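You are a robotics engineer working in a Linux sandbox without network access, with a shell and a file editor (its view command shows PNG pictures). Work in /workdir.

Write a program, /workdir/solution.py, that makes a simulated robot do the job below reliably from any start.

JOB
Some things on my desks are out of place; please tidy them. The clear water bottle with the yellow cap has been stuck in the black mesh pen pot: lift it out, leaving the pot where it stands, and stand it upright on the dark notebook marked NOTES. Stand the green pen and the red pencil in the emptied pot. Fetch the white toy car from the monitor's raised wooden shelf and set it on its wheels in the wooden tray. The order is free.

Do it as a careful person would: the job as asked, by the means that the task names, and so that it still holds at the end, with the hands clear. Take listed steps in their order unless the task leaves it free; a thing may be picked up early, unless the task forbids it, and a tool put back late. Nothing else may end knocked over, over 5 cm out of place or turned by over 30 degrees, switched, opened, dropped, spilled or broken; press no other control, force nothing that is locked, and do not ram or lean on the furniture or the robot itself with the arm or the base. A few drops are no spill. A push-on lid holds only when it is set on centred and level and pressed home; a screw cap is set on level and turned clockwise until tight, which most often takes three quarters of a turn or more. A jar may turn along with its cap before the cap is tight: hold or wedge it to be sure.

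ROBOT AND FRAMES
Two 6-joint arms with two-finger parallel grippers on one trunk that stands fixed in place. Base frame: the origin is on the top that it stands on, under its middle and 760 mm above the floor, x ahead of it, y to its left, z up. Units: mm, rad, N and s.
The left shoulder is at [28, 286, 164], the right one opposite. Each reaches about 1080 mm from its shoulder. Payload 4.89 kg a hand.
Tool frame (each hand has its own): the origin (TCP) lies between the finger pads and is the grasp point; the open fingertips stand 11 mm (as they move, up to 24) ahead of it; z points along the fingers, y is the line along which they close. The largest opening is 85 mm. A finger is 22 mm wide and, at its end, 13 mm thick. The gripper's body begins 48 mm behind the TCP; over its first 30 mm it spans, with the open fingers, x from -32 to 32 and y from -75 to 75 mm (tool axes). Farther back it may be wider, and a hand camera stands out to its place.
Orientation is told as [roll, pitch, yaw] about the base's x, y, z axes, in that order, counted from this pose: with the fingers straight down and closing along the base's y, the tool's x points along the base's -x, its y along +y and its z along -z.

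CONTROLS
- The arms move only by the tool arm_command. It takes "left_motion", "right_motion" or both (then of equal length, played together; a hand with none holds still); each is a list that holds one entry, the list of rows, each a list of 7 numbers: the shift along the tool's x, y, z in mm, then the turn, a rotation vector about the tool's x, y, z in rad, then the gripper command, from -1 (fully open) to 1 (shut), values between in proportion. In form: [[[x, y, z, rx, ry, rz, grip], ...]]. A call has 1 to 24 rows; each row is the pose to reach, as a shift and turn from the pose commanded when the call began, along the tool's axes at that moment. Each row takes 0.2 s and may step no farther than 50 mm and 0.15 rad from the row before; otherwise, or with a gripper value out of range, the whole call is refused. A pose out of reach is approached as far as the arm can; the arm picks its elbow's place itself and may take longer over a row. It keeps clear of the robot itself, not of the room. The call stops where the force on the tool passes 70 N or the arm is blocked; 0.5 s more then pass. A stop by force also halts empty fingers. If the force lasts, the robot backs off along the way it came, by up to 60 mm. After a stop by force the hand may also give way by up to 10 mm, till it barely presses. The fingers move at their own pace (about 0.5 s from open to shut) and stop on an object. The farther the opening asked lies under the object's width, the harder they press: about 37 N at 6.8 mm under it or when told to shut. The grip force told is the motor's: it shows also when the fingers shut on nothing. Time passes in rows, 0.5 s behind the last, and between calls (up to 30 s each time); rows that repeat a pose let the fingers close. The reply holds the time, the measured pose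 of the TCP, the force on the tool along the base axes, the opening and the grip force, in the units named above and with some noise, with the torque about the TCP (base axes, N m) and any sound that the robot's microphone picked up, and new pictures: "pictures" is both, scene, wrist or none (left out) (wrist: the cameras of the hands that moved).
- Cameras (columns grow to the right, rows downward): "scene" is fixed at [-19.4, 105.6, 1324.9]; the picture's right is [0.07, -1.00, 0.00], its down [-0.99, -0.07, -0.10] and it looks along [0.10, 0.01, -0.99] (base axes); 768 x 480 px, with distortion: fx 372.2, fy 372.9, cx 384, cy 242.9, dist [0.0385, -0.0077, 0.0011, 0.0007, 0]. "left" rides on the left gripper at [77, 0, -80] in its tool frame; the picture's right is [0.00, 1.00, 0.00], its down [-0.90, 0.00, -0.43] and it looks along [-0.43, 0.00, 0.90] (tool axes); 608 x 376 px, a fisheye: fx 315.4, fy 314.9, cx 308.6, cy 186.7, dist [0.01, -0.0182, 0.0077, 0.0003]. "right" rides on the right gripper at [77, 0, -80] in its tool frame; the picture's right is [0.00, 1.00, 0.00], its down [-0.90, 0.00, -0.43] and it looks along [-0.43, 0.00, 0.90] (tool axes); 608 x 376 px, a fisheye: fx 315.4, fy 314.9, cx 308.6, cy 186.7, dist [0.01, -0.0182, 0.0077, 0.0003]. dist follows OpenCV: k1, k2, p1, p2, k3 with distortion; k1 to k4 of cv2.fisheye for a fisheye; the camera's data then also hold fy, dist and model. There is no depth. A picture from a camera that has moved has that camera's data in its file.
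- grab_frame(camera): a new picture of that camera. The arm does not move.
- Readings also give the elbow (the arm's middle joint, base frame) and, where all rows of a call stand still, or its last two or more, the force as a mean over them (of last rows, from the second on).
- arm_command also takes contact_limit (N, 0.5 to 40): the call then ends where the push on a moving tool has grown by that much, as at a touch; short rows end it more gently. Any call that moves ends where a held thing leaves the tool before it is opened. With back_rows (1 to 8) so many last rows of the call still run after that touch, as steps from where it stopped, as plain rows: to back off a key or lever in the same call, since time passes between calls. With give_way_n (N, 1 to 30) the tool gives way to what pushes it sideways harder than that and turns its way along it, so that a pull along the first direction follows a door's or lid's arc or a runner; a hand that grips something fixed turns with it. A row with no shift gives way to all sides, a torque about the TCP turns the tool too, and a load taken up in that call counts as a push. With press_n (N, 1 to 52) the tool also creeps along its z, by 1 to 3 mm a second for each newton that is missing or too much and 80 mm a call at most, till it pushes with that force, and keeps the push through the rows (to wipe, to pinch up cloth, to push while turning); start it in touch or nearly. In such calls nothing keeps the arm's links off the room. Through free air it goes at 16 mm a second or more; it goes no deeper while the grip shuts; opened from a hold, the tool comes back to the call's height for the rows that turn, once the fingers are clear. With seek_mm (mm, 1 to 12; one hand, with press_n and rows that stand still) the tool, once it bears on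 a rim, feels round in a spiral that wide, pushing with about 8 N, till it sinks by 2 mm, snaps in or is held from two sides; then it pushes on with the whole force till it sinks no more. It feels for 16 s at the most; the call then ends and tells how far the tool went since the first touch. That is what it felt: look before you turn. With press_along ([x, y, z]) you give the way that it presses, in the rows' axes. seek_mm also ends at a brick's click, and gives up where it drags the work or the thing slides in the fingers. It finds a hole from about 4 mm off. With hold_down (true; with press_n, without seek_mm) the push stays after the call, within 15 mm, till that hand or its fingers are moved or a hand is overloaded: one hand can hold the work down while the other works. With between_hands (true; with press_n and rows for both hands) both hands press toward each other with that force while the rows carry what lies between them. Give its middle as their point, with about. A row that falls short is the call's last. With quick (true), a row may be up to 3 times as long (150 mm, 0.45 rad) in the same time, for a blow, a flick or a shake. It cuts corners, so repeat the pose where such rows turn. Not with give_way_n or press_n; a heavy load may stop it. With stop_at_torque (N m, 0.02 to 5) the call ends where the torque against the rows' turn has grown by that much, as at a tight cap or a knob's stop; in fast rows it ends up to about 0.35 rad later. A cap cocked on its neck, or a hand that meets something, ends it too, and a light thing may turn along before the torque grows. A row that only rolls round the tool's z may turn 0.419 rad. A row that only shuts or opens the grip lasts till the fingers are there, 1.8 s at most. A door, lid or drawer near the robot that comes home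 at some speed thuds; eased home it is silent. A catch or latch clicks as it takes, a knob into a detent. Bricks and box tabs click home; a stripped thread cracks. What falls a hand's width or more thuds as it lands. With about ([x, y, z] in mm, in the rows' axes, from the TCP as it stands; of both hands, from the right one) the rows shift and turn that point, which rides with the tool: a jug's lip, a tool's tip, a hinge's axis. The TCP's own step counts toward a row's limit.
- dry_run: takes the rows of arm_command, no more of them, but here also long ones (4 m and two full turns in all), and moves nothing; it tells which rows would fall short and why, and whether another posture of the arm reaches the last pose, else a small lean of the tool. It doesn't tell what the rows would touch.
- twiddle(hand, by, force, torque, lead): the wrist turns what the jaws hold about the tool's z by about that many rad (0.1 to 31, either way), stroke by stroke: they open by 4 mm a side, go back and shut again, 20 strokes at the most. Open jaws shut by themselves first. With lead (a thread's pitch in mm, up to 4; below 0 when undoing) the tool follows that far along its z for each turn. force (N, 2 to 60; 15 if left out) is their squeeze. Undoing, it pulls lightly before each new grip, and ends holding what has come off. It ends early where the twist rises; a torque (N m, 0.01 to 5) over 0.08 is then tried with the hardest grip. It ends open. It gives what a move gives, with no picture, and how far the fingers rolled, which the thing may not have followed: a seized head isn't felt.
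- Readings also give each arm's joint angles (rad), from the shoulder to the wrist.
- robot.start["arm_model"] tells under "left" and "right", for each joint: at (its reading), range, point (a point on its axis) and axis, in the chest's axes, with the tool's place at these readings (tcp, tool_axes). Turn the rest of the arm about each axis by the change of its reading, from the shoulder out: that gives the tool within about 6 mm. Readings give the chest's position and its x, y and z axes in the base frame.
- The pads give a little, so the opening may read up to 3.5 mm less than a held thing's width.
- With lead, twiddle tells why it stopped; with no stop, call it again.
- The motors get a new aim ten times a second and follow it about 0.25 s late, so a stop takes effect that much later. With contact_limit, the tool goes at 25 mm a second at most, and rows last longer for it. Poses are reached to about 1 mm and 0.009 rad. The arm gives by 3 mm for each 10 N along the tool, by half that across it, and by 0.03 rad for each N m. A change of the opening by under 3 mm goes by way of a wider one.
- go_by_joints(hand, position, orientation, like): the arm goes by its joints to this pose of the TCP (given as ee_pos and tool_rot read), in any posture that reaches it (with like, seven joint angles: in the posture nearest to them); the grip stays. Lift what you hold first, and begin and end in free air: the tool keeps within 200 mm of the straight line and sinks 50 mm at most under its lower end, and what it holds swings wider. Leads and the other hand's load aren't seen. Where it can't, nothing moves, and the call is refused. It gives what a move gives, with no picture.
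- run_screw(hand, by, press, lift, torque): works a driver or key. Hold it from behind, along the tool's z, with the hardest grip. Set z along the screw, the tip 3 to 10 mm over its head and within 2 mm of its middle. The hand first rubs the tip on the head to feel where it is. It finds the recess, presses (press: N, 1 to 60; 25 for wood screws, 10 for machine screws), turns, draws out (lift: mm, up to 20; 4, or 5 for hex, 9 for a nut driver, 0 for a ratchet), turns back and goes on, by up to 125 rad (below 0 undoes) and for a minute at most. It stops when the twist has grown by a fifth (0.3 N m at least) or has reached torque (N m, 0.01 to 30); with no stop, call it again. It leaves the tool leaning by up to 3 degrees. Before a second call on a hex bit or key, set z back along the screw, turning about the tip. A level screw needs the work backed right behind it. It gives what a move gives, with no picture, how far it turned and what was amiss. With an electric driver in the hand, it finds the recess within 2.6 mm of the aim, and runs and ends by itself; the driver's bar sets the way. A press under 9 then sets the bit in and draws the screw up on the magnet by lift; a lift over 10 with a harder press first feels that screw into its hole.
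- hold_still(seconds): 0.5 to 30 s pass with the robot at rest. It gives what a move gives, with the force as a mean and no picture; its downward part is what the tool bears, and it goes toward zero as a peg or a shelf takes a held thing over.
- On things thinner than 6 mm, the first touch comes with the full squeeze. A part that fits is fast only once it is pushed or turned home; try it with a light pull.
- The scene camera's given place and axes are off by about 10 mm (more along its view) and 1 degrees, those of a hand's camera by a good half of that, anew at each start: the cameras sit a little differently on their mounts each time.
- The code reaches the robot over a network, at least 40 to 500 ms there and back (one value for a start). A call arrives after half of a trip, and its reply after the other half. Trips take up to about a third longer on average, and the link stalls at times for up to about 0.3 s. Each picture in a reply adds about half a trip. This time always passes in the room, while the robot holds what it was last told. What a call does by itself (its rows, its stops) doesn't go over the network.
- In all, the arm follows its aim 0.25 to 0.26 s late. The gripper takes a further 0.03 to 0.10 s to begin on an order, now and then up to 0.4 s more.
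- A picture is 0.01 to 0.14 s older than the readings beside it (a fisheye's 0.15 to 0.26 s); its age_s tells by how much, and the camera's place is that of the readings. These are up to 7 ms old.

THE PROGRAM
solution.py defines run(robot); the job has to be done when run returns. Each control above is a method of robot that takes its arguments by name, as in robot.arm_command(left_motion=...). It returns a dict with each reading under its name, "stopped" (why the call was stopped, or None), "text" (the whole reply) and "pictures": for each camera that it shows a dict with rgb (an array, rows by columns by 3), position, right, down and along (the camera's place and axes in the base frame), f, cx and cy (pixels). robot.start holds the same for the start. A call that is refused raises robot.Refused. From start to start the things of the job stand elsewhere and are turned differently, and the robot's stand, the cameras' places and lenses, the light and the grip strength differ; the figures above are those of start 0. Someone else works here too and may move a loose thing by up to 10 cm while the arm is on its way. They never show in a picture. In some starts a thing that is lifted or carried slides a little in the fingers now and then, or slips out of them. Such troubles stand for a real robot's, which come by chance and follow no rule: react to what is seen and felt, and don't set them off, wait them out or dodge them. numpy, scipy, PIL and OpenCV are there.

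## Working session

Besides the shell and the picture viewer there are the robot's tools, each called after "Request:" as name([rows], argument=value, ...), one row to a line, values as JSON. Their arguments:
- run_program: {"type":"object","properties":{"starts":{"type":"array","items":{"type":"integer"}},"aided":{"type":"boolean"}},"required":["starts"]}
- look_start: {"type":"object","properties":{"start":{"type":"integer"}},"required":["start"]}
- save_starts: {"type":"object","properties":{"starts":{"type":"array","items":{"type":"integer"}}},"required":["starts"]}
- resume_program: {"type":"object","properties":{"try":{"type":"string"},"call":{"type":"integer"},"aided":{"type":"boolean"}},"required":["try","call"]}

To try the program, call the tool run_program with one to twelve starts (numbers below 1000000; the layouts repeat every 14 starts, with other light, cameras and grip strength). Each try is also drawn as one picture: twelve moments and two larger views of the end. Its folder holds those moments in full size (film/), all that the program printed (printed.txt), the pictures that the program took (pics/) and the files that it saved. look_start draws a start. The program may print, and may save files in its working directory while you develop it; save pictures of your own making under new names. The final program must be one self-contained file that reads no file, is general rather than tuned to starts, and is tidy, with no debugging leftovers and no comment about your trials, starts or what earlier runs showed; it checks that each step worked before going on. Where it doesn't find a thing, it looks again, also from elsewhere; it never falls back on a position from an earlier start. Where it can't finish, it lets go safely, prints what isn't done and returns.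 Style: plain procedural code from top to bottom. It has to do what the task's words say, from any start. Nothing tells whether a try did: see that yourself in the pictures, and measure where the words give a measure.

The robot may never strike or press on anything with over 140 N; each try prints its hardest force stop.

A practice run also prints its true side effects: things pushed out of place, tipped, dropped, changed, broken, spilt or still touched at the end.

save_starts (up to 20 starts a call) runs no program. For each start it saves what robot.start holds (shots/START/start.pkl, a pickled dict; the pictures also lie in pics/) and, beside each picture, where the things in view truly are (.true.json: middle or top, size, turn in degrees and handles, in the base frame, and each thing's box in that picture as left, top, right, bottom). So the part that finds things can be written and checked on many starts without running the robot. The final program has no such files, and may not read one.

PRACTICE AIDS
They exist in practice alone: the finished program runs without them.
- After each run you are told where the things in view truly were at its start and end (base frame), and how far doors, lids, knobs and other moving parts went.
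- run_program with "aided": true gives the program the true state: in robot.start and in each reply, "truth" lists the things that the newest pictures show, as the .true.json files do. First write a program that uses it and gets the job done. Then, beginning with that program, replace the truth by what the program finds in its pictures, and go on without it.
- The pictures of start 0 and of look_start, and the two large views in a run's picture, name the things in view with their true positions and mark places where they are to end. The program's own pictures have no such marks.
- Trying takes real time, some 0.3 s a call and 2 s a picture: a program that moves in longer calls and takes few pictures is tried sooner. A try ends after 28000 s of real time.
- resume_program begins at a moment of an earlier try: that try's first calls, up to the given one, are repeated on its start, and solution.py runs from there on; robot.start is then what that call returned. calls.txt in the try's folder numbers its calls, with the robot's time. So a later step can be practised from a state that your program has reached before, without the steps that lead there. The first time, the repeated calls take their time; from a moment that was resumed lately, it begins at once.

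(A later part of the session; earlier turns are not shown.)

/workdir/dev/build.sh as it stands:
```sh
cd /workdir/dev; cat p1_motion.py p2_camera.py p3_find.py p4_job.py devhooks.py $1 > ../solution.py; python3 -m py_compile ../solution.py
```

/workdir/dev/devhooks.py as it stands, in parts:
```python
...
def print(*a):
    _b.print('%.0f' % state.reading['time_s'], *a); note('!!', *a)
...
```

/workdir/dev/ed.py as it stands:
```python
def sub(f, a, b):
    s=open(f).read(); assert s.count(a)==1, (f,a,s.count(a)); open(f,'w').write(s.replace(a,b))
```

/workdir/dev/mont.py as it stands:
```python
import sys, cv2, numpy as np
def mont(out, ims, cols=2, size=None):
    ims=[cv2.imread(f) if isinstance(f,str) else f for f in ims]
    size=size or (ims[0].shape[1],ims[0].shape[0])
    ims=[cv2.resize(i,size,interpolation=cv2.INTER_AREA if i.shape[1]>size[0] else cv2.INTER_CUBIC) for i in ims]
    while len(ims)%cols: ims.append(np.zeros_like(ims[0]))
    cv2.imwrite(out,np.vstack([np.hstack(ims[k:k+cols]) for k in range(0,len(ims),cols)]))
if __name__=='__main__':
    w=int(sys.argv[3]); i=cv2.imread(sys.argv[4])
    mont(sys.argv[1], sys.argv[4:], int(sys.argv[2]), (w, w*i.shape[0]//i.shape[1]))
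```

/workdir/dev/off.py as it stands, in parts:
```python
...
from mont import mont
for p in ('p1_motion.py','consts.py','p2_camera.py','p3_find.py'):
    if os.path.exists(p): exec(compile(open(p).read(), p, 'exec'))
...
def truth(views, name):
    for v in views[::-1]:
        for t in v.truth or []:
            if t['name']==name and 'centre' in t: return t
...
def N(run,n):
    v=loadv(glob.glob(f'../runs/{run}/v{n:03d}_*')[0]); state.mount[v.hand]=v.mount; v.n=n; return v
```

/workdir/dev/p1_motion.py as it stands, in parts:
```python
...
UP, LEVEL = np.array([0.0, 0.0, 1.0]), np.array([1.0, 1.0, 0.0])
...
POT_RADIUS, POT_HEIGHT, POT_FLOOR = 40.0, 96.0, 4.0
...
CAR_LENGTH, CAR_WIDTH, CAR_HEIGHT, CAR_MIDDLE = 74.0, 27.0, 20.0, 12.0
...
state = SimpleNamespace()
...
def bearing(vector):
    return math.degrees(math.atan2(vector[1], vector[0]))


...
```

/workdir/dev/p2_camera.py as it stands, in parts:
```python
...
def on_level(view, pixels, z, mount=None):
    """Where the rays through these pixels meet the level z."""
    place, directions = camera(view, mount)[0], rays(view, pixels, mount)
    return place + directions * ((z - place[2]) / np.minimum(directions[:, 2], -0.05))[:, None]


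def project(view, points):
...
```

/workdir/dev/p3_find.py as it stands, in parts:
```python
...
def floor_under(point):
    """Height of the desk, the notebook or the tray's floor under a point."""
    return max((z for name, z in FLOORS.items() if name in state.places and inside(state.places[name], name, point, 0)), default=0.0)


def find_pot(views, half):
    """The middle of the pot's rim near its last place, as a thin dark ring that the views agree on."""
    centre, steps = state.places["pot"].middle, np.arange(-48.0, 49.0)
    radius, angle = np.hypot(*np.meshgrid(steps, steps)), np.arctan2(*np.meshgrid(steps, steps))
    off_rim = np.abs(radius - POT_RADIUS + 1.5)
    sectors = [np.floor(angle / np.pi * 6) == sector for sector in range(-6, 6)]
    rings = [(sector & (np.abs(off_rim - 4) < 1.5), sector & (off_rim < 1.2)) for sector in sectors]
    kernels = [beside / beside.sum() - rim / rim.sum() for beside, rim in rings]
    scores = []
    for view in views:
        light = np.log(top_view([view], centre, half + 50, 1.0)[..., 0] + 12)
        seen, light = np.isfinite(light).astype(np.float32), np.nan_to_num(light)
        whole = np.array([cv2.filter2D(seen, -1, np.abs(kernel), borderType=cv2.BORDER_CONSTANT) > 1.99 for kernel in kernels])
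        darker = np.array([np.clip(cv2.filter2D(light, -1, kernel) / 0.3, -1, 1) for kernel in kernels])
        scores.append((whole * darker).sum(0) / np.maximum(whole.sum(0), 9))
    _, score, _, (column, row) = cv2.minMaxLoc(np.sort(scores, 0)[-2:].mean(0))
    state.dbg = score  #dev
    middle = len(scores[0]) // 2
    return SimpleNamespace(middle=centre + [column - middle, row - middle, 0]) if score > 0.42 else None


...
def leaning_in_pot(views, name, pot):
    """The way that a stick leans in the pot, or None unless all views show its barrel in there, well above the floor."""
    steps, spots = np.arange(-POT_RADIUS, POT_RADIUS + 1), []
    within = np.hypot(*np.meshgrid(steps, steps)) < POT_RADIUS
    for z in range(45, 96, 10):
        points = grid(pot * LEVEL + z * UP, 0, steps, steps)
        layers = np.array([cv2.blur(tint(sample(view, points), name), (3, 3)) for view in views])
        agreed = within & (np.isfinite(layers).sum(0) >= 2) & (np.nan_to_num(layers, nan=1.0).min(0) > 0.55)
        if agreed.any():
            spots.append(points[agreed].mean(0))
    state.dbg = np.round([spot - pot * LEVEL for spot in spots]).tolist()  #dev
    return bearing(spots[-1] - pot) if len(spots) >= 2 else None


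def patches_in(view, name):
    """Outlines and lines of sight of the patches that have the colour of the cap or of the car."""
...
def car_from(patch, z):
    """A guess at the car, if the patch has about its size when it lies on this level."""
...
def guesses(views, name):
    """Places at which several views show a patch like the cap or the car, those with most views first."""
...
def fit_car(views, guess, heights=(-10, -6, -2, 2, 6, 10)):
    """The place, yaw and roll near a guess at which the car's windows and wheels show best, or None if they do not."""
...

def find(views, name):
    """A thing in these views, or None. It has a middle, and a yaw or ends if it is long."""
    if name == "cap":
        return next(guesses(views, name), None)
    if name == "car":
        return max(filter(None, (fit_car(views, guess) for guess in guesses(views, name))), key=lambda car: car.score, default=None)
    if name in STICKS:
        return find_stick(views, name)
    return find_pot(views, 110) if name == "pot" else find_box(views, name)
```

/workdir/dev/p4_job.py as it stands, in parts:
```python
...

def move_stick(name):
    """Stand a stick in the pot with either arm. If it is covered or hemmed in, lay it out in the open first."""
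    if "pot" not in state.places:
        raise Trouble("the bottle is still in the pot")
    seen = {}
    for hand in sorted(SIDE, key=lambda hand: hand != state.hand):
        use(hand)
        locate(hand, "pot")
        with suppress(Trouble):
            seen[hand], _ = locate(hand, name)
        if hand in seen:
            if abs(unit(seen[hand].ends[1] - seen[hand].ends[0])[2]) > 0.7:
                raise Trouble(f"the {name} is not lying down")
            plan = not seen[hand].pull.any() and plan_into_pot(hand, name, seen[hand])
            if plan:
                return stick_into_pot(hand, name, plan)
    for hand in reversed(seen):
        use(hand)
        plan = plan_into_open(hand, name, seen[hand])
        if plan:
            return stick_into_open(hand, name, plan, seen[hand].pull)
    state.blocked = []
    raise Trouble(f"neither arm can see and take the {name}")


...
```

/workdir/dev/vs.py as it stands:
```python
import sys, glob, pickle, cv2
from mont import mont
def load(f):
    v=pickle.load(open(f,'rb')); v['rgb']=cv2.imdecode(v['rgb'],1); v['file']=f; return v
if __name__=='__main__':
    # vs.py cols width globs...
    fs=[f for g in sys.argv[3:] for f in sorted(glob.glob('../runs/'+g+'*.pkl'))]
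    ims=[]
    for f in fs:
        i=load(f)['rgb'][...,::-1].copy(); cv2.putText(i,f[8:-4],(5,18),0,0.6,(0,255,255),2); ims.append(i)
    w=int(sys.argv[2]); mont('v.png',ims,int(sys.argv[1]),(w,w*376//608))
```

```bash
cd /workdir/runs; for s in 102 104 105; do echo == $s; cut -c1-200 032_start$s/log.txt | grep -v "find tray\|find notebook\|stop stopped\|set_opening" | tail -n +18; done
```

```text
== 102
159 264.6 plan_into_pot left pen [142. 187.  27. -50. -35.] -30 9.0 -40
163 273.4 barrel_end 43 102.0
167 279.8 barrel_end 44 105.0
171 286.6 find_pot 1 [350.9  50.   96. ] 0.6
174 290.4 barrel_end 46 104.0
174 290.4 hanging_stick [83.9 -0.  87.5] 36 planned [81.8 -0.  83.5] truth (76, [136.0, 276.0], 'est foot z', array([339.1,  58.1, 134.5]))
188 314.7 find_pot 3 [351.9  52.   96. ] 0.54
188 314.7 find pot 47-49 [351.9  52.   96. ] err [ 1.9  2.  47. ] 
188 314.7 leaning_in_pot pen -35.73547601486733 [[-7.0, 2.0, 45.0], [-2.0, -0.0, 55.0], [2.0, -3.0, 65.0], [5.0, -4.0, 75.0], [6.0, -5.0, 85.0], [7.0, -5.0, 95.0]]
194 322.0 find_pot 2 [351.9  52.   96. ] 0.54
194 322.0 find pot 50-51 [351.9  52.   96. ] err [ 1.9  2.  47. ] 
200 329.4 find pencil 52-53 [ 114.  -103.1    4. ] err [-6.   7.9  0. ] (24.0, 13.0) 
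201 329.4 plan_into_pot left pencil [ 134. -124.   27.  -48.  -35.] -30 24.0 -38
205 338.6 barrel_end 54 None
205 338.6 !! pencil into the pot: the pencil is not where it should be
216 353.1 find_pot 3 [349.9  52.   96. ] 0.58
216 353.1 find pot 55-57 [349.9  52.   96. ] err [-0.1  2.  47. ] 
216 353.1 leaning_in_pot pencil None []
222 360.2 find_pot 2 [351.9  52.   96. ] 0.53
222 360.2 find pot 58-59 [351.9  52.   96. ] err [ 1.9  2.  47. ] 
228 367.6 find pencil 60-61 None 
231 371.6 find pencil 60-62 None 
234 377.8 find pencil 60-63 [177.5 -46.1   4. ] err [ 1.5 -0.1  0. ] (13.0, 24.0) 
235 377.8 plan_into_pot left pencil [196. -68.  27. -49. -35.] -30 13.0 -39
239 387.9 barrel_end 64 98.0
243 394.2 barrel_end 65 99.0
247 400.5 find_pot 1 [350.9  50.   96. ] 0.7
250 404.0 barrel_end 67 99.0
250 404.0 hanging_stick [82.9  0.  85.5] 35 planned [81.2  0.  84.4] truth (92, [135.0, 304.0], 'est foot z', array([343.4,  65.7, 135.6]))
264 428.2 find_pot 3 [350.9  50.   96. ] 0.42
264 428.2 find pot 68-70 [350.9  50.   96. ] err [ 0.9 -0.  47. ] 
264 428.2 leaning_in_pot pencil -11.217643342046115 [[-3.0, 13.0, 45.0], [2.0, 10.0, 55.0], [9.0, 6.0, 65.0], [16.0, 2.0, 75.0], [22.0, -2.0, 85.0], [26.0, -5.0, 95.0]]
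270 436.1 find cap 71-72 [ 387.  -109.3  221.2] err [ 2.   0.7 -1.8] 
276 445.2 find car 73-74 [484.7 110.5  16.1] err [ 1.7 -0.5 -1.9] yaw 135 (135.0) roll 0.0 (tilt 0) 0.85 
285 456.9 find_pot 3 [350.9  50.   96. ] 0.43
285 456.9 find pot 75-77 [350.9  50.   96. ] err [ 0.9 -0.  47. ] 
285 456.9 leaning_in_pot pen -27.89727103094763 [[-6.0, 3.0, 45.0], [-0.0, -0.0, 55.0], [4.0, -2.0, 65.0], [7.0, -4.0, 75.0], [8.0, -4.0, 85.0], [8.0, -4.0, 95.0]]
294 467.4 find_pot 3 [350.9  50.   96. ] 0.46
294 467.4 find pot 78-80 [350.9  50.   96. ] err [ 0.9 -0.  47. ] 
294 467.4 leaning_in_pot pencil -10.836244433725618 [[-1.0, 12.0, 45.0], [3.0, 10.0, 55.0], [9.0, 7.0, 65.0], [17.0, 1.0, 75.0], [23.0, -2.0, 85.0], [27.0, -5.0, 95.0]]
== 104
160 290.8 barrel_end 42 59.0
164 297.5 barrel_end 43 60.0
168 304.0 find_pot 1 [400.  -1.  96.] 0.61
171 308.3 barrel_end 45 60.0
171 308.3 hanging_stick [91.6  0.  67. ] 25 planned [90.7  0.  66.5] truth (76, [132.0, 273.0], 'est foot z', array([385.4,   6.7, 134.9]))
185 334.4 find_pot 3 [402.   1.  96.] 0.61
185 334.4 find pot 46-48 [402.   1.  96.] err [ 2.  1. 47.] 
185 334.4 leaning_in_pot pen -33.375998270259764 [[-3.0, -4.0, 45.0], [-1.0, -4.0, 55.0], [3.0, -6.0, 65.0], [8.0, -8.0, 75.0], [16.0, -12.0, 85.0], [22.0, -14.0, 95.0]]
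191 342.7 find_pot 2 [402.   1.  96.] 0.64
191 342.7 find pot 49-50 [402.   1.  96.] err [ 2.  1. 47.] 
197 351.5 find pencil 51-52 [  78.7 -143.9    4. ] err [ 0.7 -0.9  0. ] (13.0, 24.0) 
198 351.5 plan_into_pot left pencil [ 100. -164.   27.  -43.  -35.] -30 13.0 -39
202 361.7 barrel_end 53 98.0
204 367.5 !! pencil into the pot: the fingers are 0 mm apart and do not hold it as they should
216 385.1 find_pot 3 [402.   1.  96.] 0.6
216 385.1 find pot 54-56 [402.   1.  96.] err [ 2.  1. 47.] 
216 385.1 leaning_in_pot pencil None []
222 393.1 find_pot 2 [402.   1.  96.] 0.6
222 393.1 find pot 57-58 [402.   1.  96.] err [ 2.  1. 47.] 
228 401.8 find pencil 59-60 [  67.7 -194.3    4. ] err [-7.3  5.7  0. ] (13.0, 24.0) 
229 401.8 plan_into_pot left pencil [  91. -212.   27.  -37.  -35.] -30 24.0 -39
233 411.8 barrel_end 61 86.0
237 418.6 barrel_end 62 89.0
241 426.9 find_pot 1 [401.  -1.  96.] 0.64
244 430.9 barrel_end 64 90.0
244 430.9 hanging_stick [84.8 -0.  84.5] 34 planned [81.2 -0.  84.4] truth (77, [143.0, 313.0], 'est foot z', array([390.5,  17.7, 135.8]))
258 457.1 find_pot 3 [402.   1.  96.] 0.5
258 457.1 find pot 65-67 [402.   1.  96.] err [ 2.  1. 47.] 
258 457.1 leaning_in_pot pencil -13.769026440730169 [[-7.0, 7.0, 45.0], [-1.0, 5.0, 55.0], [5.0, 3.0, 65.0], [10.0, 1.0, 75.0], [19.0, -3.0, 85.0], [26.0, -6.0, 95.0]]
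264 465.7 find cap 68-69 [ 439.2 -161.1  221.1] err [ 1.2 -0.1 -1.9] 
270 475.3 find car 70-71 [533.4  63.5  17.7] err [ 0.4 -0.5 -0.3] yaw 224 (-135.0) roll 0.0 (tilt 0) 0.87 
279 488.9 find_pot 3 [402.   1.  96.] 0.52
279 488.9 find pot 72-74 [402.   1.  96.] err [ 2.  1. 47.] 
279 488.9 leaning_in_pot pen -38.07002922782118 [[-5.0, -5.0, 45.0], [-3.0, -6.0, 55.0], [3.0, -8.0, 65.0], [9.0, -11.0, 75.0], [15.0, -14.0, 85.0], [20.0, -16.0, 95.0]]
288 500.7 find_pot 3 [402.   1.  96.] 0.53
288 500.7 find pot 75-77 [402.   1.  96.] err [ 2.  1. 47.] 
288 500.7 leaning_in_pot pencil -13.952108756720275 [[-8.0, 8.0, 45.0], [-2.0, 5.0, 55.0], [4.0, 3.0, 65.0], [11.0, -0.0, 75.0], [19.0, -3.0, 85.0], [24.0, -6.0, 95.0]]
== 105
194 374.8 calibrate (np.int64(1080), np.float64(0.5878996929753801)) [-0.006  0.002 -0.006 -3.248  6.448 -8.61 ]
194 374.8 find cap 42-52 [ 437.2 -158.8  220.2] err [ 0.2  1.2 -2.8] 
194 374.8 find pen 42-52 [101.3 116.4   5. ] err [0.3 2.4 0. ] (9.0, 51.0) 
194 374.8 find pencil 42-52 [192.8 -88.5   4. ] err [0.8 1.5 0. ] (24.0, 13.0) 
194 374.8 find car  None 
194 374.8 survey 1196
200 400.4 find_pot 2 [401.4  -0.5  96. ] 0.61
200 400.4 find pot 54-55 [401.4  -0.5  96. ] err [ 1.4 -0.5 47. ] 
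206 410.8 find pen 56-57 [101.2 116.4   5. ] err [0.2 2.4 0. ] (9.0, 51.0) 
207 410.8 dry right hand would fall short: row 2, 3, 4, 5 (row 2: the arm would meet the other arm; short by 26.0 mm and 0.384 rad; another posture of the arm reaches the las
208 410.8 dry right hand would fall short: row 2, 3, 4, 5 (row 2: the arm would meet the other arm; short by 26.0 mm and 0.384 rad; another posture of the arm reaches the las
209 410.8 dry right hand would fall short: row 2, 3, 4, 5 (row 2: the arm would meet the other arm; short by 15.0 mm and 0.157 rad; another posture of the arm reaches the las
210 410.8 dry right hand would fall short: row 2, 3, 4, 5 (row 2: the arm would meet the other arm; short by 26.0 mm and 0.384 rad; another posture of the arm reaches the las
211 410.8 dry right hand would fall short: row 2, 3, 4, 5 (row 2: the arm would meet the other arm; short by 15.0 mm and 0.157 rad; another posture of the arm reaches the las
212 410.8 plan_into_pot right pen [125. 140.  27.  45. -15.] 30 9.0 -29
216 422.6 barrel_end 58 101.0
220 430.1 barrel_end 59 103.0
224 438.3 find_pot 1 [399.4   3.5  96. ] 0.42
227 443.4 barrel_end 61 102.0
227 443.4 hanging_stick [97.9  0.  50.6] 16 planned [96.5  0.  48.2] truth (76, [135.0, 275.0], 'est foot z', array([384.5,  -2.5, 136.1]))
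241 472.6 find_pot 3 [401.4  -0.5  96. ] 0.58
241 472.6 find pot 62-64 [401.4  -0.5  96. ] err [ 1.4 -0.5 47. ] 
241 472.6 leaning_in_pot pen 51.981057406829684 [[-5.0, 4.0, 45.0], [-1.0, 6.0, 55.0], [2.0, 7.0, 65.0], [4.0, 7.0, 75.0], [5.0, 8.0, 85.0], [6.0, 8.0, 95.0]]
247 482.0 find_pot 2 [401.4  -0.5  96. ] 0.6
247 482.0 find pot 65-66 [401.4  -0.5  96. ] err [ 1.4 -0.5 47. ] 
253 492.1 find pencil 67-68 [192.9 -87.9   4. ] err [0.9 2.1 0. ] (24.0, 13.0) 
254 492.1 plan_into_pot right pencil [214. -68.  27.  44. -35.] 60 13.0 -36
258 501.7 barrel_end 69 98.0
262 509.0 barrel_end 70 99.0
266 516.6 find_pot 1 None 0.34
269 521.4 barrel_end 72 97.0
269 521.4 hanging_stick [80.6 -0.  88.7] 37 planned [81.2 -0.  84.4] truth (77, [135.0, 304.0], 'est foot z', array([387.9,  -4.5, 135.9]))
283 549.8 find_pot 3 [401.4  -0.5  96. ] 0.58
283 549.8 find pot 73-75 [401.4  -0.5  96. ] err [ 1.4 -0.5 47. ] 
283 549.8 leaning_in_pot pencil 76.30952418986811 [[-13.0, 0.0, 45.0], [-9.0, 4.0, 55.0], [-3.0, 13.0, 65.0], [2.0, 21.0, 75.0], [5.0, 26.0, 85.0], [7.0, 29.0, 95.0]]
289 559.3 find cap 76-77 [ 437.2 -158.6  219.3] err [ 0.2  1.4 -3.7] 
295 569.9 find car 78-79 None 
298 574.3 find car 78-80 None 
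301 579.9 find car 78-81 None 
304 588.5 find car 78-82 None 
307 600.5 find car 78-83 [537.2  63.5  17.4] err [ 2.2  1.5 -0.6] yaw 183 (-177.0) roll 0.0 (tilt 0) 0.88 
316 629.8 find_pot 3 [401.4  -0.5  96. ] 0.61
316 629.8 find pot 84-86 [401.4  -0.5  96. ] err [ 1.4 -0.5 47. ] 
316 629.8 leaning_in_pot pen 59.58042039720354 [[-18.0, 14.0, 45.0], [-10.0, 14.0, 55.0], [3.0, 15.0, 65.0], [9.0, 15.0, 75.0], [9.0, 15.0, 85.0], [9.0, 15.0, 95.0]]
325 643.1 find_pot 3 [401.4  -0.5  96. ] 0.64
325 643.1 find pot 87-89 [401.4  -0.5  96. ] err [ 1.4 -0.5 47. ] 
325 643.1 leaning_in_pot pencil 75.84524602144033 [[-12.0, 1.0, 45.0], [-9.0, 5.0, 55.0], [-3.0, 14.0, 65.0], [2.0, 22.0, 75.0], [5.0, 26.0, 85.0], [7.0, 29.0, 95.0]]
```

View /workdir/runs/032_start105/film.png

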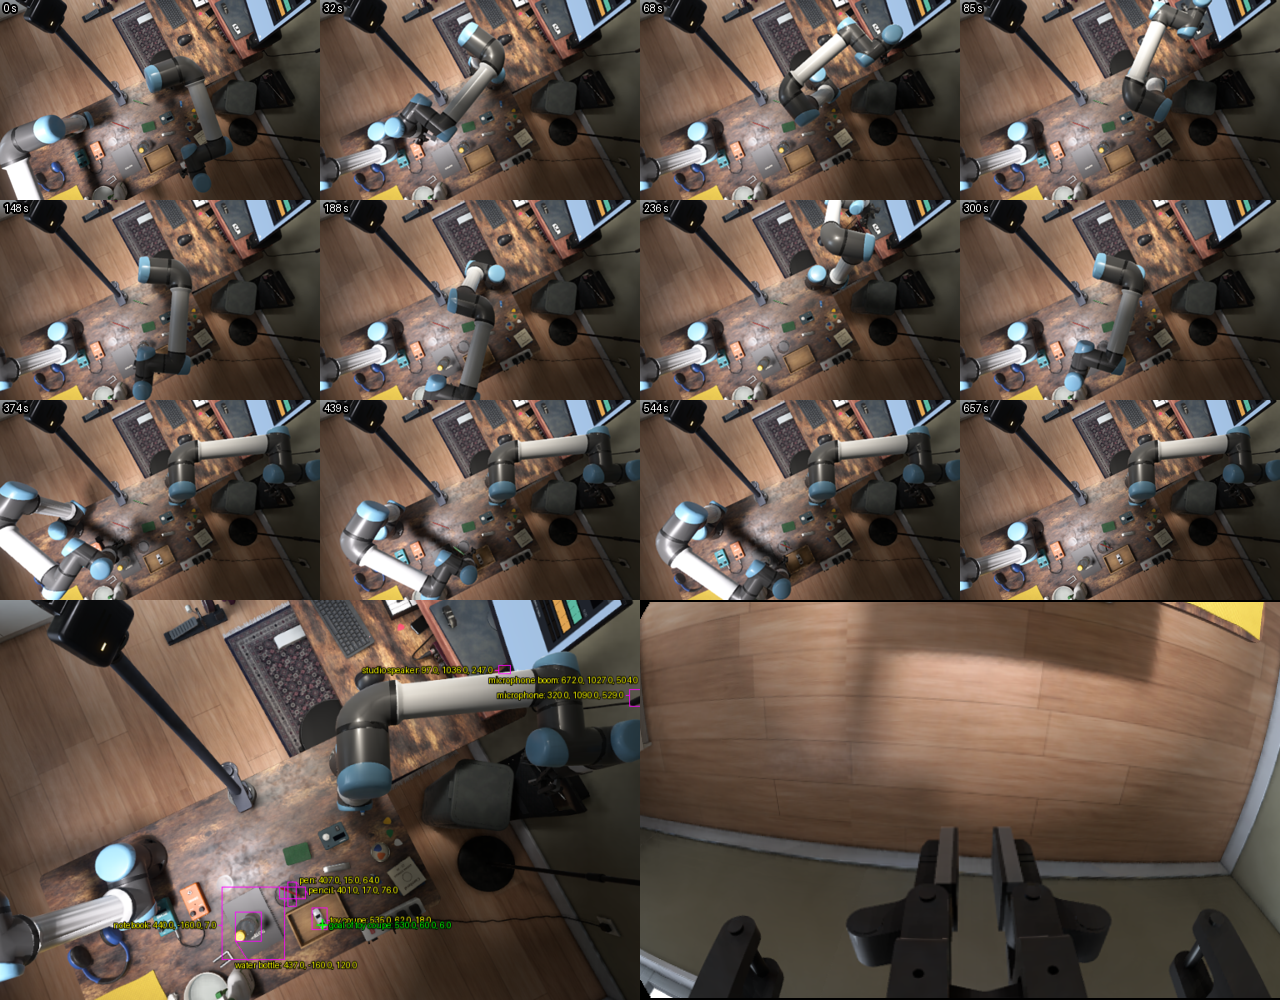

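```bash
cd /workdir/dev; grep -n "^20[2-9] " ../runs/032_start104/log.txt | cut -c1-200; python3 vs.py 4 450 '032_start105/v07[89]_' '032_start105/v08[0-3]_' '032_start102/v06[89]_' '032_start102/v070_' '032_start105/v071_' '032_start104/v053_' '032_start104/v059_'
```

```text
51:202 361.7 barrel_end 53 98.0
52:204 367.5 set_opening 0 0.0 [  99.7 -163.7   27.9  -42.3  -35. ]
53:204 367.5 !! pencil into the pot: the fingers are 0 mm apart and do not hold it as they should
54:205 369.0 set_opening 25.0 24.8 [  99.7 -163.7   27.9  -42.3  -35. ]
```

View /workdir/dev/v.png

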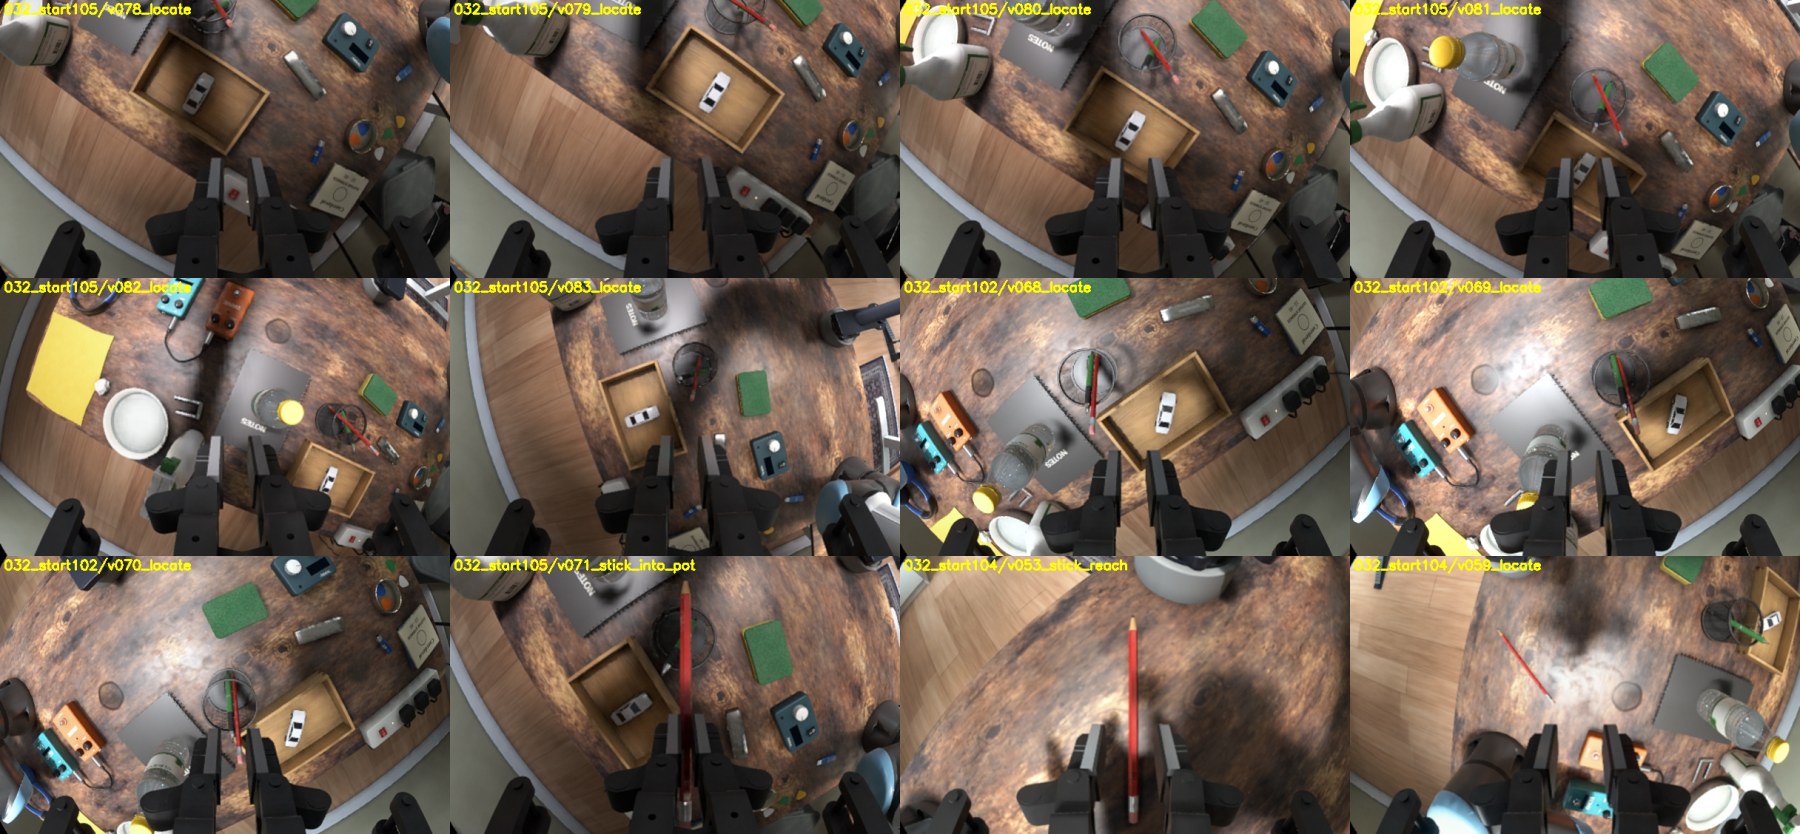

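```bash
cd /workdir/dev; cat > t.py <<'E'
from off import *
state.places={}
vs=[N('032_start105',n) for n in range(78,84)]
for v in vs:
    ps=[p for p in patches_in(v,'car')]
    out=[]
    for p in ps:
        c=on_level(v,p.hull,18)[:,:2].astype(np.float32); m,s,y=cv2.minAreaRect(c)
        if np.hypot(m[0]-535,m[1]-62)<30: out.append((np.round(m).tolist(),np.round(s).tolist(),bool(car_from(p,18))))
    print(v.n,out)
    x,y=project(v,np.array([[535.,62,25]]))[0].astype(int); print('  ',v.rgb[y,x], v.rgb[y-8:y+8,x-8:x+8].reshape(-1,3).max(0))
E
python3 t.py
```

```text
78 [([541.0, 62.0], [16.0, 20.0], False), ([513.0, 62.0], [27.0, 23.0], False)]
   [89 88 87] [97 97 97]
79 [([539.0, 65.0], [15.0, 16.0], False), ([513.0, 60.0], [25.0, 24.0], False), ([536.0, 63.0], [72.0, 25.0], True), ([536.0, 63.0], [74.0, 27.0], True), ([536.0, 63.0], [75.0, 28.0], True), ([536.0, 63.0], [76.0, 29.0], True), ([536.0, 63.0], [76.0, 29.0], True)]
   [235 235 241] [241 241 246]
80 [([510.0, 61.0], [19.0, 22.0], False), ([510.0, 62.0], [22.0, 24.0], False), ([540.0, 66.0], [20.0, 18.0], False), ([512.0, 62.0], [28.0, 26.0], False), ([524.0, 63.0], [54.0, 27.0], False)]
   [193 191 199] [202 202 208]
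81 []
   [115 113 111] [115 113 111]
82 []
   [247 248 252] [251 249 254]
83 [([528.0, 60.0], [45.0, 20.0], False), ([537.0, 62.0], [73.0, 25.0], True)]
   [223 223 230] [228 227 232]
```

```bash
cd /workdir/dev; cat > /tmp/e.py <<'E'
import sys; sys.path.insert(0,'/workdir/dev')
from ed import sub
sub('p3_find.py','''def find(views, name):
''','''def find_car(views):
    """The best fit among the guesses. Near the car's last place, a single view is enough for a guess."""
    cars = list(guesses(views, "car"))
    if "car" in state.places:
        last = state.places["car"].middle
        for patch in (patch for view in views for patch in patches_in(view, "car")):
            car = car_from(patch, floor_under(last) + CAR_MIDDLE)
            if car and np.linalg.norm((car.middle - last)[:2]) < 150:
                cars += [car] if all(np.linalg.norm(car.middle - other.middle) > 8 for other in cars) else []
    return max(filter(None, (fit_car(views, car) for car in cars)), key=lambda car: car.score, default=None)


def find(views, name):
''')
sub('p3_find.py','''        return max(filter(None, (fit_car(views, guess) for guess in guesses(views, name))), key=lambda car: car.score, default=None)
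''','''        return find_car(views)
''')
sub('p3_find.py','''    middle = len(scores[0]) // 2
    return SimpleNamespace(middle=centre + [column - middle, row - middle, 0]) if score > 0.42 else None
''','''    moved = np.array([column, row, 0]) - len(scores[0]) // 2 * LEVEL
    return SimpleNamespace(middle=centre + moved) if score > (0.32 if np.linalg.norm(moved) < 6 else 0.42) else None
''')
E
python3 /tmp/e.py; cat > t.py <<'E'
from off import *
import re
def go(run):
    for line in open(f'../runs/{run}/log.txt'):
        m=re.search(r'find car (\d+)-(\d+)',line)
        if not m or int(m[2])-int(m[1])!=1: continue
        a=int(m[1]); vs=[N(run,a),N(run,a+1)]
        t=None
        for n in range(a,a+5):
            try: t=t or truth([N(run,n)],'toy coupe')
            except IndexError: pass
        if not t: continue
        c=np.array(t['centre'],float)
        state.places={'car':SimpleNamespace(middle=c+[20,-20,0]),'tray':SimpleNamespace(middle=np.array([530,60,45.]),yaw=90)}
        t0=time.time(); f=find(vs,'car')
        print(run,a,'was None' if 'None' in line else 'was ok', f and ((f.middle-c).round(1),f.roll,t['tilt'],round(f.score,2)), round(time.time()-t0,1))
for r in ('030_start44','031_start45','032_start105','032_start104'): go(r)
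E
python3 t.py
```

```text
030_start44 23 was ok (array([ 1. , -0.7, -1.3]), np.float64(0.0), 0, np.float64(0.88)) 2.2
030_start44 27 was None (array([ 0. , -0.5,  0.7]), np.float64(0.0), 0, np.float64(0.89)) 1.7
030_start44 34 was None (array([-0. , -0.6, -0.5]), np.float64(0.0), 0, np.float64(0.87)) 1.7
030_start44 41 was None None 1.7
030_start44 48 was None None 1.6
030_start44 55 was None (array([ 0.2,  0.6, -0.6]), np.float64(180.0), 180, np.float64(0.78)) 1.1
030_start44 60 was None None 0.4
030_start44 67 was None None 1.9
030_start44 75 was None None 1.3
030_start44 83 was None None 0.3
030_start44 91 was None None 0.3
030_start44 98 was None None 1.8
030_start44 105 was None None 0.3
030_start44 112 was ok (array([-1.8, -0.7, -0.9]), np.float64(0.0), 0, np.float64(0.87)) 2.0
030_start44 114 was ok (array([-1.7, -1.1, -2.2]), np.float64(0.0), 0, np.float64(0.88)) 1.3
031_start45 23 was ok (array([ 1.3,  0.9, -0.1]), np.float64(0.0), 0, np.float64(0.86)) 1.2
031_start45 27 was None None 1.1
031_start45 35 was None None 1.0
031_start45 43 was None None 1.2
031_start45 50 was None None 2.0
031_start45 57 was None None 1.2
031_start45 64 was None (array([ 3.9,  4.1, -2. ]), np.float64(-90.0), 119, np.float64(0.81)) 1.3
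031_start45 70 was None None 2.0
031_start45 77 was None None 2.1
031_start45 85 was ok (array([ 0.8,  0.1, -2.4]), np.float64(0.0), 0, np.float64(0.84)) 2.1
031_start45 87 was ok (array([ 0.7, -0. , -2.4]), np.float64(0.0), 0, np.float64(0.86)) 2.2
032_start105 31 was ok (array([-0.9,  5.2, -2.8]), np.float64(0.0), 0, np.float64(0.61)) 1.2
032_start105 36 was ok (array([ 2.3,  0.4, -2.4]), np.float64(0.0), 0, np.float64(0.88)) 1.2
032_start105 78 was None (array([ 2.1,  1.3, -0.8]), np.float64(0.0), 0, np.float64(0.86)) 1.0
032_start104 31 was ok (array([-0.8,  2.5, -2.7]), np.float64(0.0), 0, np.float64(0.61)) 2.1
032_start104 36 was ok (array([ 0.7, -0.6,  0.6]), np.float64(0.0), 0, np.float64(0.87)) 1.9
032_start104 70 was ok (array([ 0.4, -0.5, -0.3]), np.float64(0.0), 0, np.float64(0.87)) 2.7
```

```bash
cd /workdir/runs; for r in 02[0-4]_* 032_* 01[0-9]_*; do [ -f $r/printed.txt ] && grep -H . $r/printed.txt | cut -c1-170; done | grep -v "^01[0-7]" | head -60
```

```text
020_start13/printed.txt:369 pen: neither arm has room to take the pen
020_start13/printed.txt:508 pen: neither arm has room to take the pen
020_start13/printed.txt:620 pen: neither arm has room to take the pen
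020_start13/printed.txt:854 pencil: the fingers are 0 mm apart and do not hold it as they should
021_start4/printed.txt:184 car: the car is not on its wheels
021_start4/printed.txt:360 pen: the pen is nowhere to be seen
021_start4/printed.txt:440 pen: the pen is nowhere to be seen
021_start4/printed.txt:521 pen: the pen is nowhere to be seen
021_start4/printed.txt:603 pen: the pen is nowhere to be seen
021_start4/printed.txt:683 pen: the pen is nowhere to be seen
021_start4/printed.txt:765 pen: the pen is nowhere to be seen
021_start4/printed.txt:770 NOT DONE pen
021_start5/printed.txt:313 pencil: the pencil is not held where it should be
021_start6/printed.txt:308 pen: the left arm did not get where it should (stopped in row 1 (left hand): the held thing left the tool; the commanded pose is now the measur
021_start6/printed.txt:378 pen: stopped in row 15 (left hand): the held thing left the tool; the commanded pose is now the measured one
021_start6/printed.txt:498 pen: neither arm has room to take the pen
021_start6/printed.txt:634 pen: neither arm has room to take the pen
021_start6/printed.txt:732 pen: neither arm has room to take the pen
021_start6/printed.txt:868 pen: neither arm has room to take the pen
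021_start6/printed.txt:870 NOT DONE pen
021_start8/printed.txt:160 car: the car is not on its wheels
022_start42/printed.txt:450 pen into the pot: the right arm did not get where it should (stopped in row 10 (right hand): the held thing left the tool; the commanded pose 
022_start42/printed.txt:494 pen into the pot: something is in the way of the fingers
022_start42/printed.txt:649 pen into the pot: something is in the way of the fingers
022_start42/printed.txt:698 pen into the pot: something is in the way of the fingers
022_start42/printed.txt:744 pen into the pot: something is in the way of the fingers
022_start42/printed.txt:880 Not done: pen into the pot
022_start44/printed.txt:270 pen into the pot: stopped in row 16 (left hand): the held thing left the tool; the commanded pose is now the measured one
022_start49/printed.txt:200 car into the tray: the left arm did not get where it should (stopped in row 19 (left hand): the held thing left the tool; the commanded pose i
022_start49/printed.txt:242 car into the tray: the car is not on its wheels
022_start49/printed.txt:284 car into the tray: the car is not on its wheels
022_start49/printed.txt:326 car into the tray: the car is not on its wheels
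022_start49/printed.txt:370 car into the tray: the car is not on its wheels
022_start49/printed.txt:412 car into the tray: the car is not on its wheels
022_start49/printed.txt:738 pen into the pot: neither arm can see and take the pen
022_start49/printed.txt:835 pen into the pot: neither arm can see and take the pen
022_start49/printed.txt:961 pen into the pot: neither arm can see and take the pen
022_start49/printed.txt:1057 pen into the pot: neither arm can see and take the pen
022_start49/printed.txt:1181 pen into the pot: neither arm can see and take the pen
022_start49/printed.txt:1237 pencil into the pot: the left arm did not get where it should (stopped in row 1 (left hand): the held thing left the tool; the commanded pose
022_start49/printed.txt:1318 Not done: car into the tray
022_start49/printed.txt:1318 Not done: pen into the pot
022_start54/printed.txt:251 car into the tray: the car is nowhere to be seen
022_start54/printed.txt:328 car into the tray: the left arm did not get where it should (stopped in row 14 (left hand): the held thing left the tool; the commanded pose i
022_start54/printed.txt:420 car into the tray: stopped in row 12 (left hand): the held thing left the tool; the commanded pose is now the measured one
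022_start54/printed.txt:540 pencil into the pot: the left arm did not get where it should (stopped in row 3 (left hand): the held thing left the tool; the commanded pose 
023_start49/printed.txt:342 pen into the pot: the right arm did not get where it should (stopped in row 8 (right hand): the held thing left the tool; the commanded pose i
023_start49/printed.txt:504 pen into the pot: the left arm did not get where it should (stopped in row 12 (left hand): the held thing left the tool; the commanded pose is
023_start54/printed.txt:335 pencil into the pot: the left arm did not get where it should (stopped in row 7 (left hand): the held thing left the tool; the commanded pose 
023_start54/printed.txt:378 pencil into the pot: the fingers are 0 mm apart and do not hold it as they should
023_start54/printed.txt:636 pencil into the pot: neither arm can see and take the pencil
023_start54/printed.txt:925 pencil into the pot: neither arm can see and take the pencil
023_start54/printed.txt:1181 pencil into the pot: neither arm can see and take the pencil
023_start54/printed.txt:1470 pencil into the pot: neither arm can see and take the pencil
023_start54/printed.txt:1722 pencil into the pot: neither arm can see and take the pencil
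023_start54/printed.txt:2021 pencil into the pot: neither arm can see and take the pencil
023_start54/printed.txt:2276 pencil into the pot: neither arm can see and take the pencil
023_start54/printed.txt:2579 pencil into the pot: neither arm can see and take the pencil
023_start54/printed.txt:2700 Not done: pencil into the pot
024_start54/printed.txt:633 pencil into the pot: there is no room for the right arm on its way
```

```bash
cd /workdir/dev; cat > /tmp/e.py <<'E'
import sys; sys.path.insert(0,'/workdir/dev')
from ed import sub
sub('p3_find.py','''    return bearing(spots[-1] - pot) if len(spots) >= 2 else None''','''    return bearing(spots[-1] - pot) if len(spots) >= 2 and spots[0][2] < 70 else None''')
sub('p4_job.py','''def move_stick(name):
''','''def bottle_is_out():
    return "pot" in state.places and np.linalg.norm((state.places["cap"].middle - state.places["pot"].middle)[:2]) > POT_RADIUS


def move_stick(name):
''')
sub('p4_job.py','''    if "pot" not in state.places:
        raise''','''    if not bottle_is_out():
        raise''')
sub('p4_job.py','''    if "pot" not in state.places:
        return False''','''    if not bottle_is_out():
        return False''')
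E
python3 /tmp/e.py; sh build.sh
```

```text
(no output)
```

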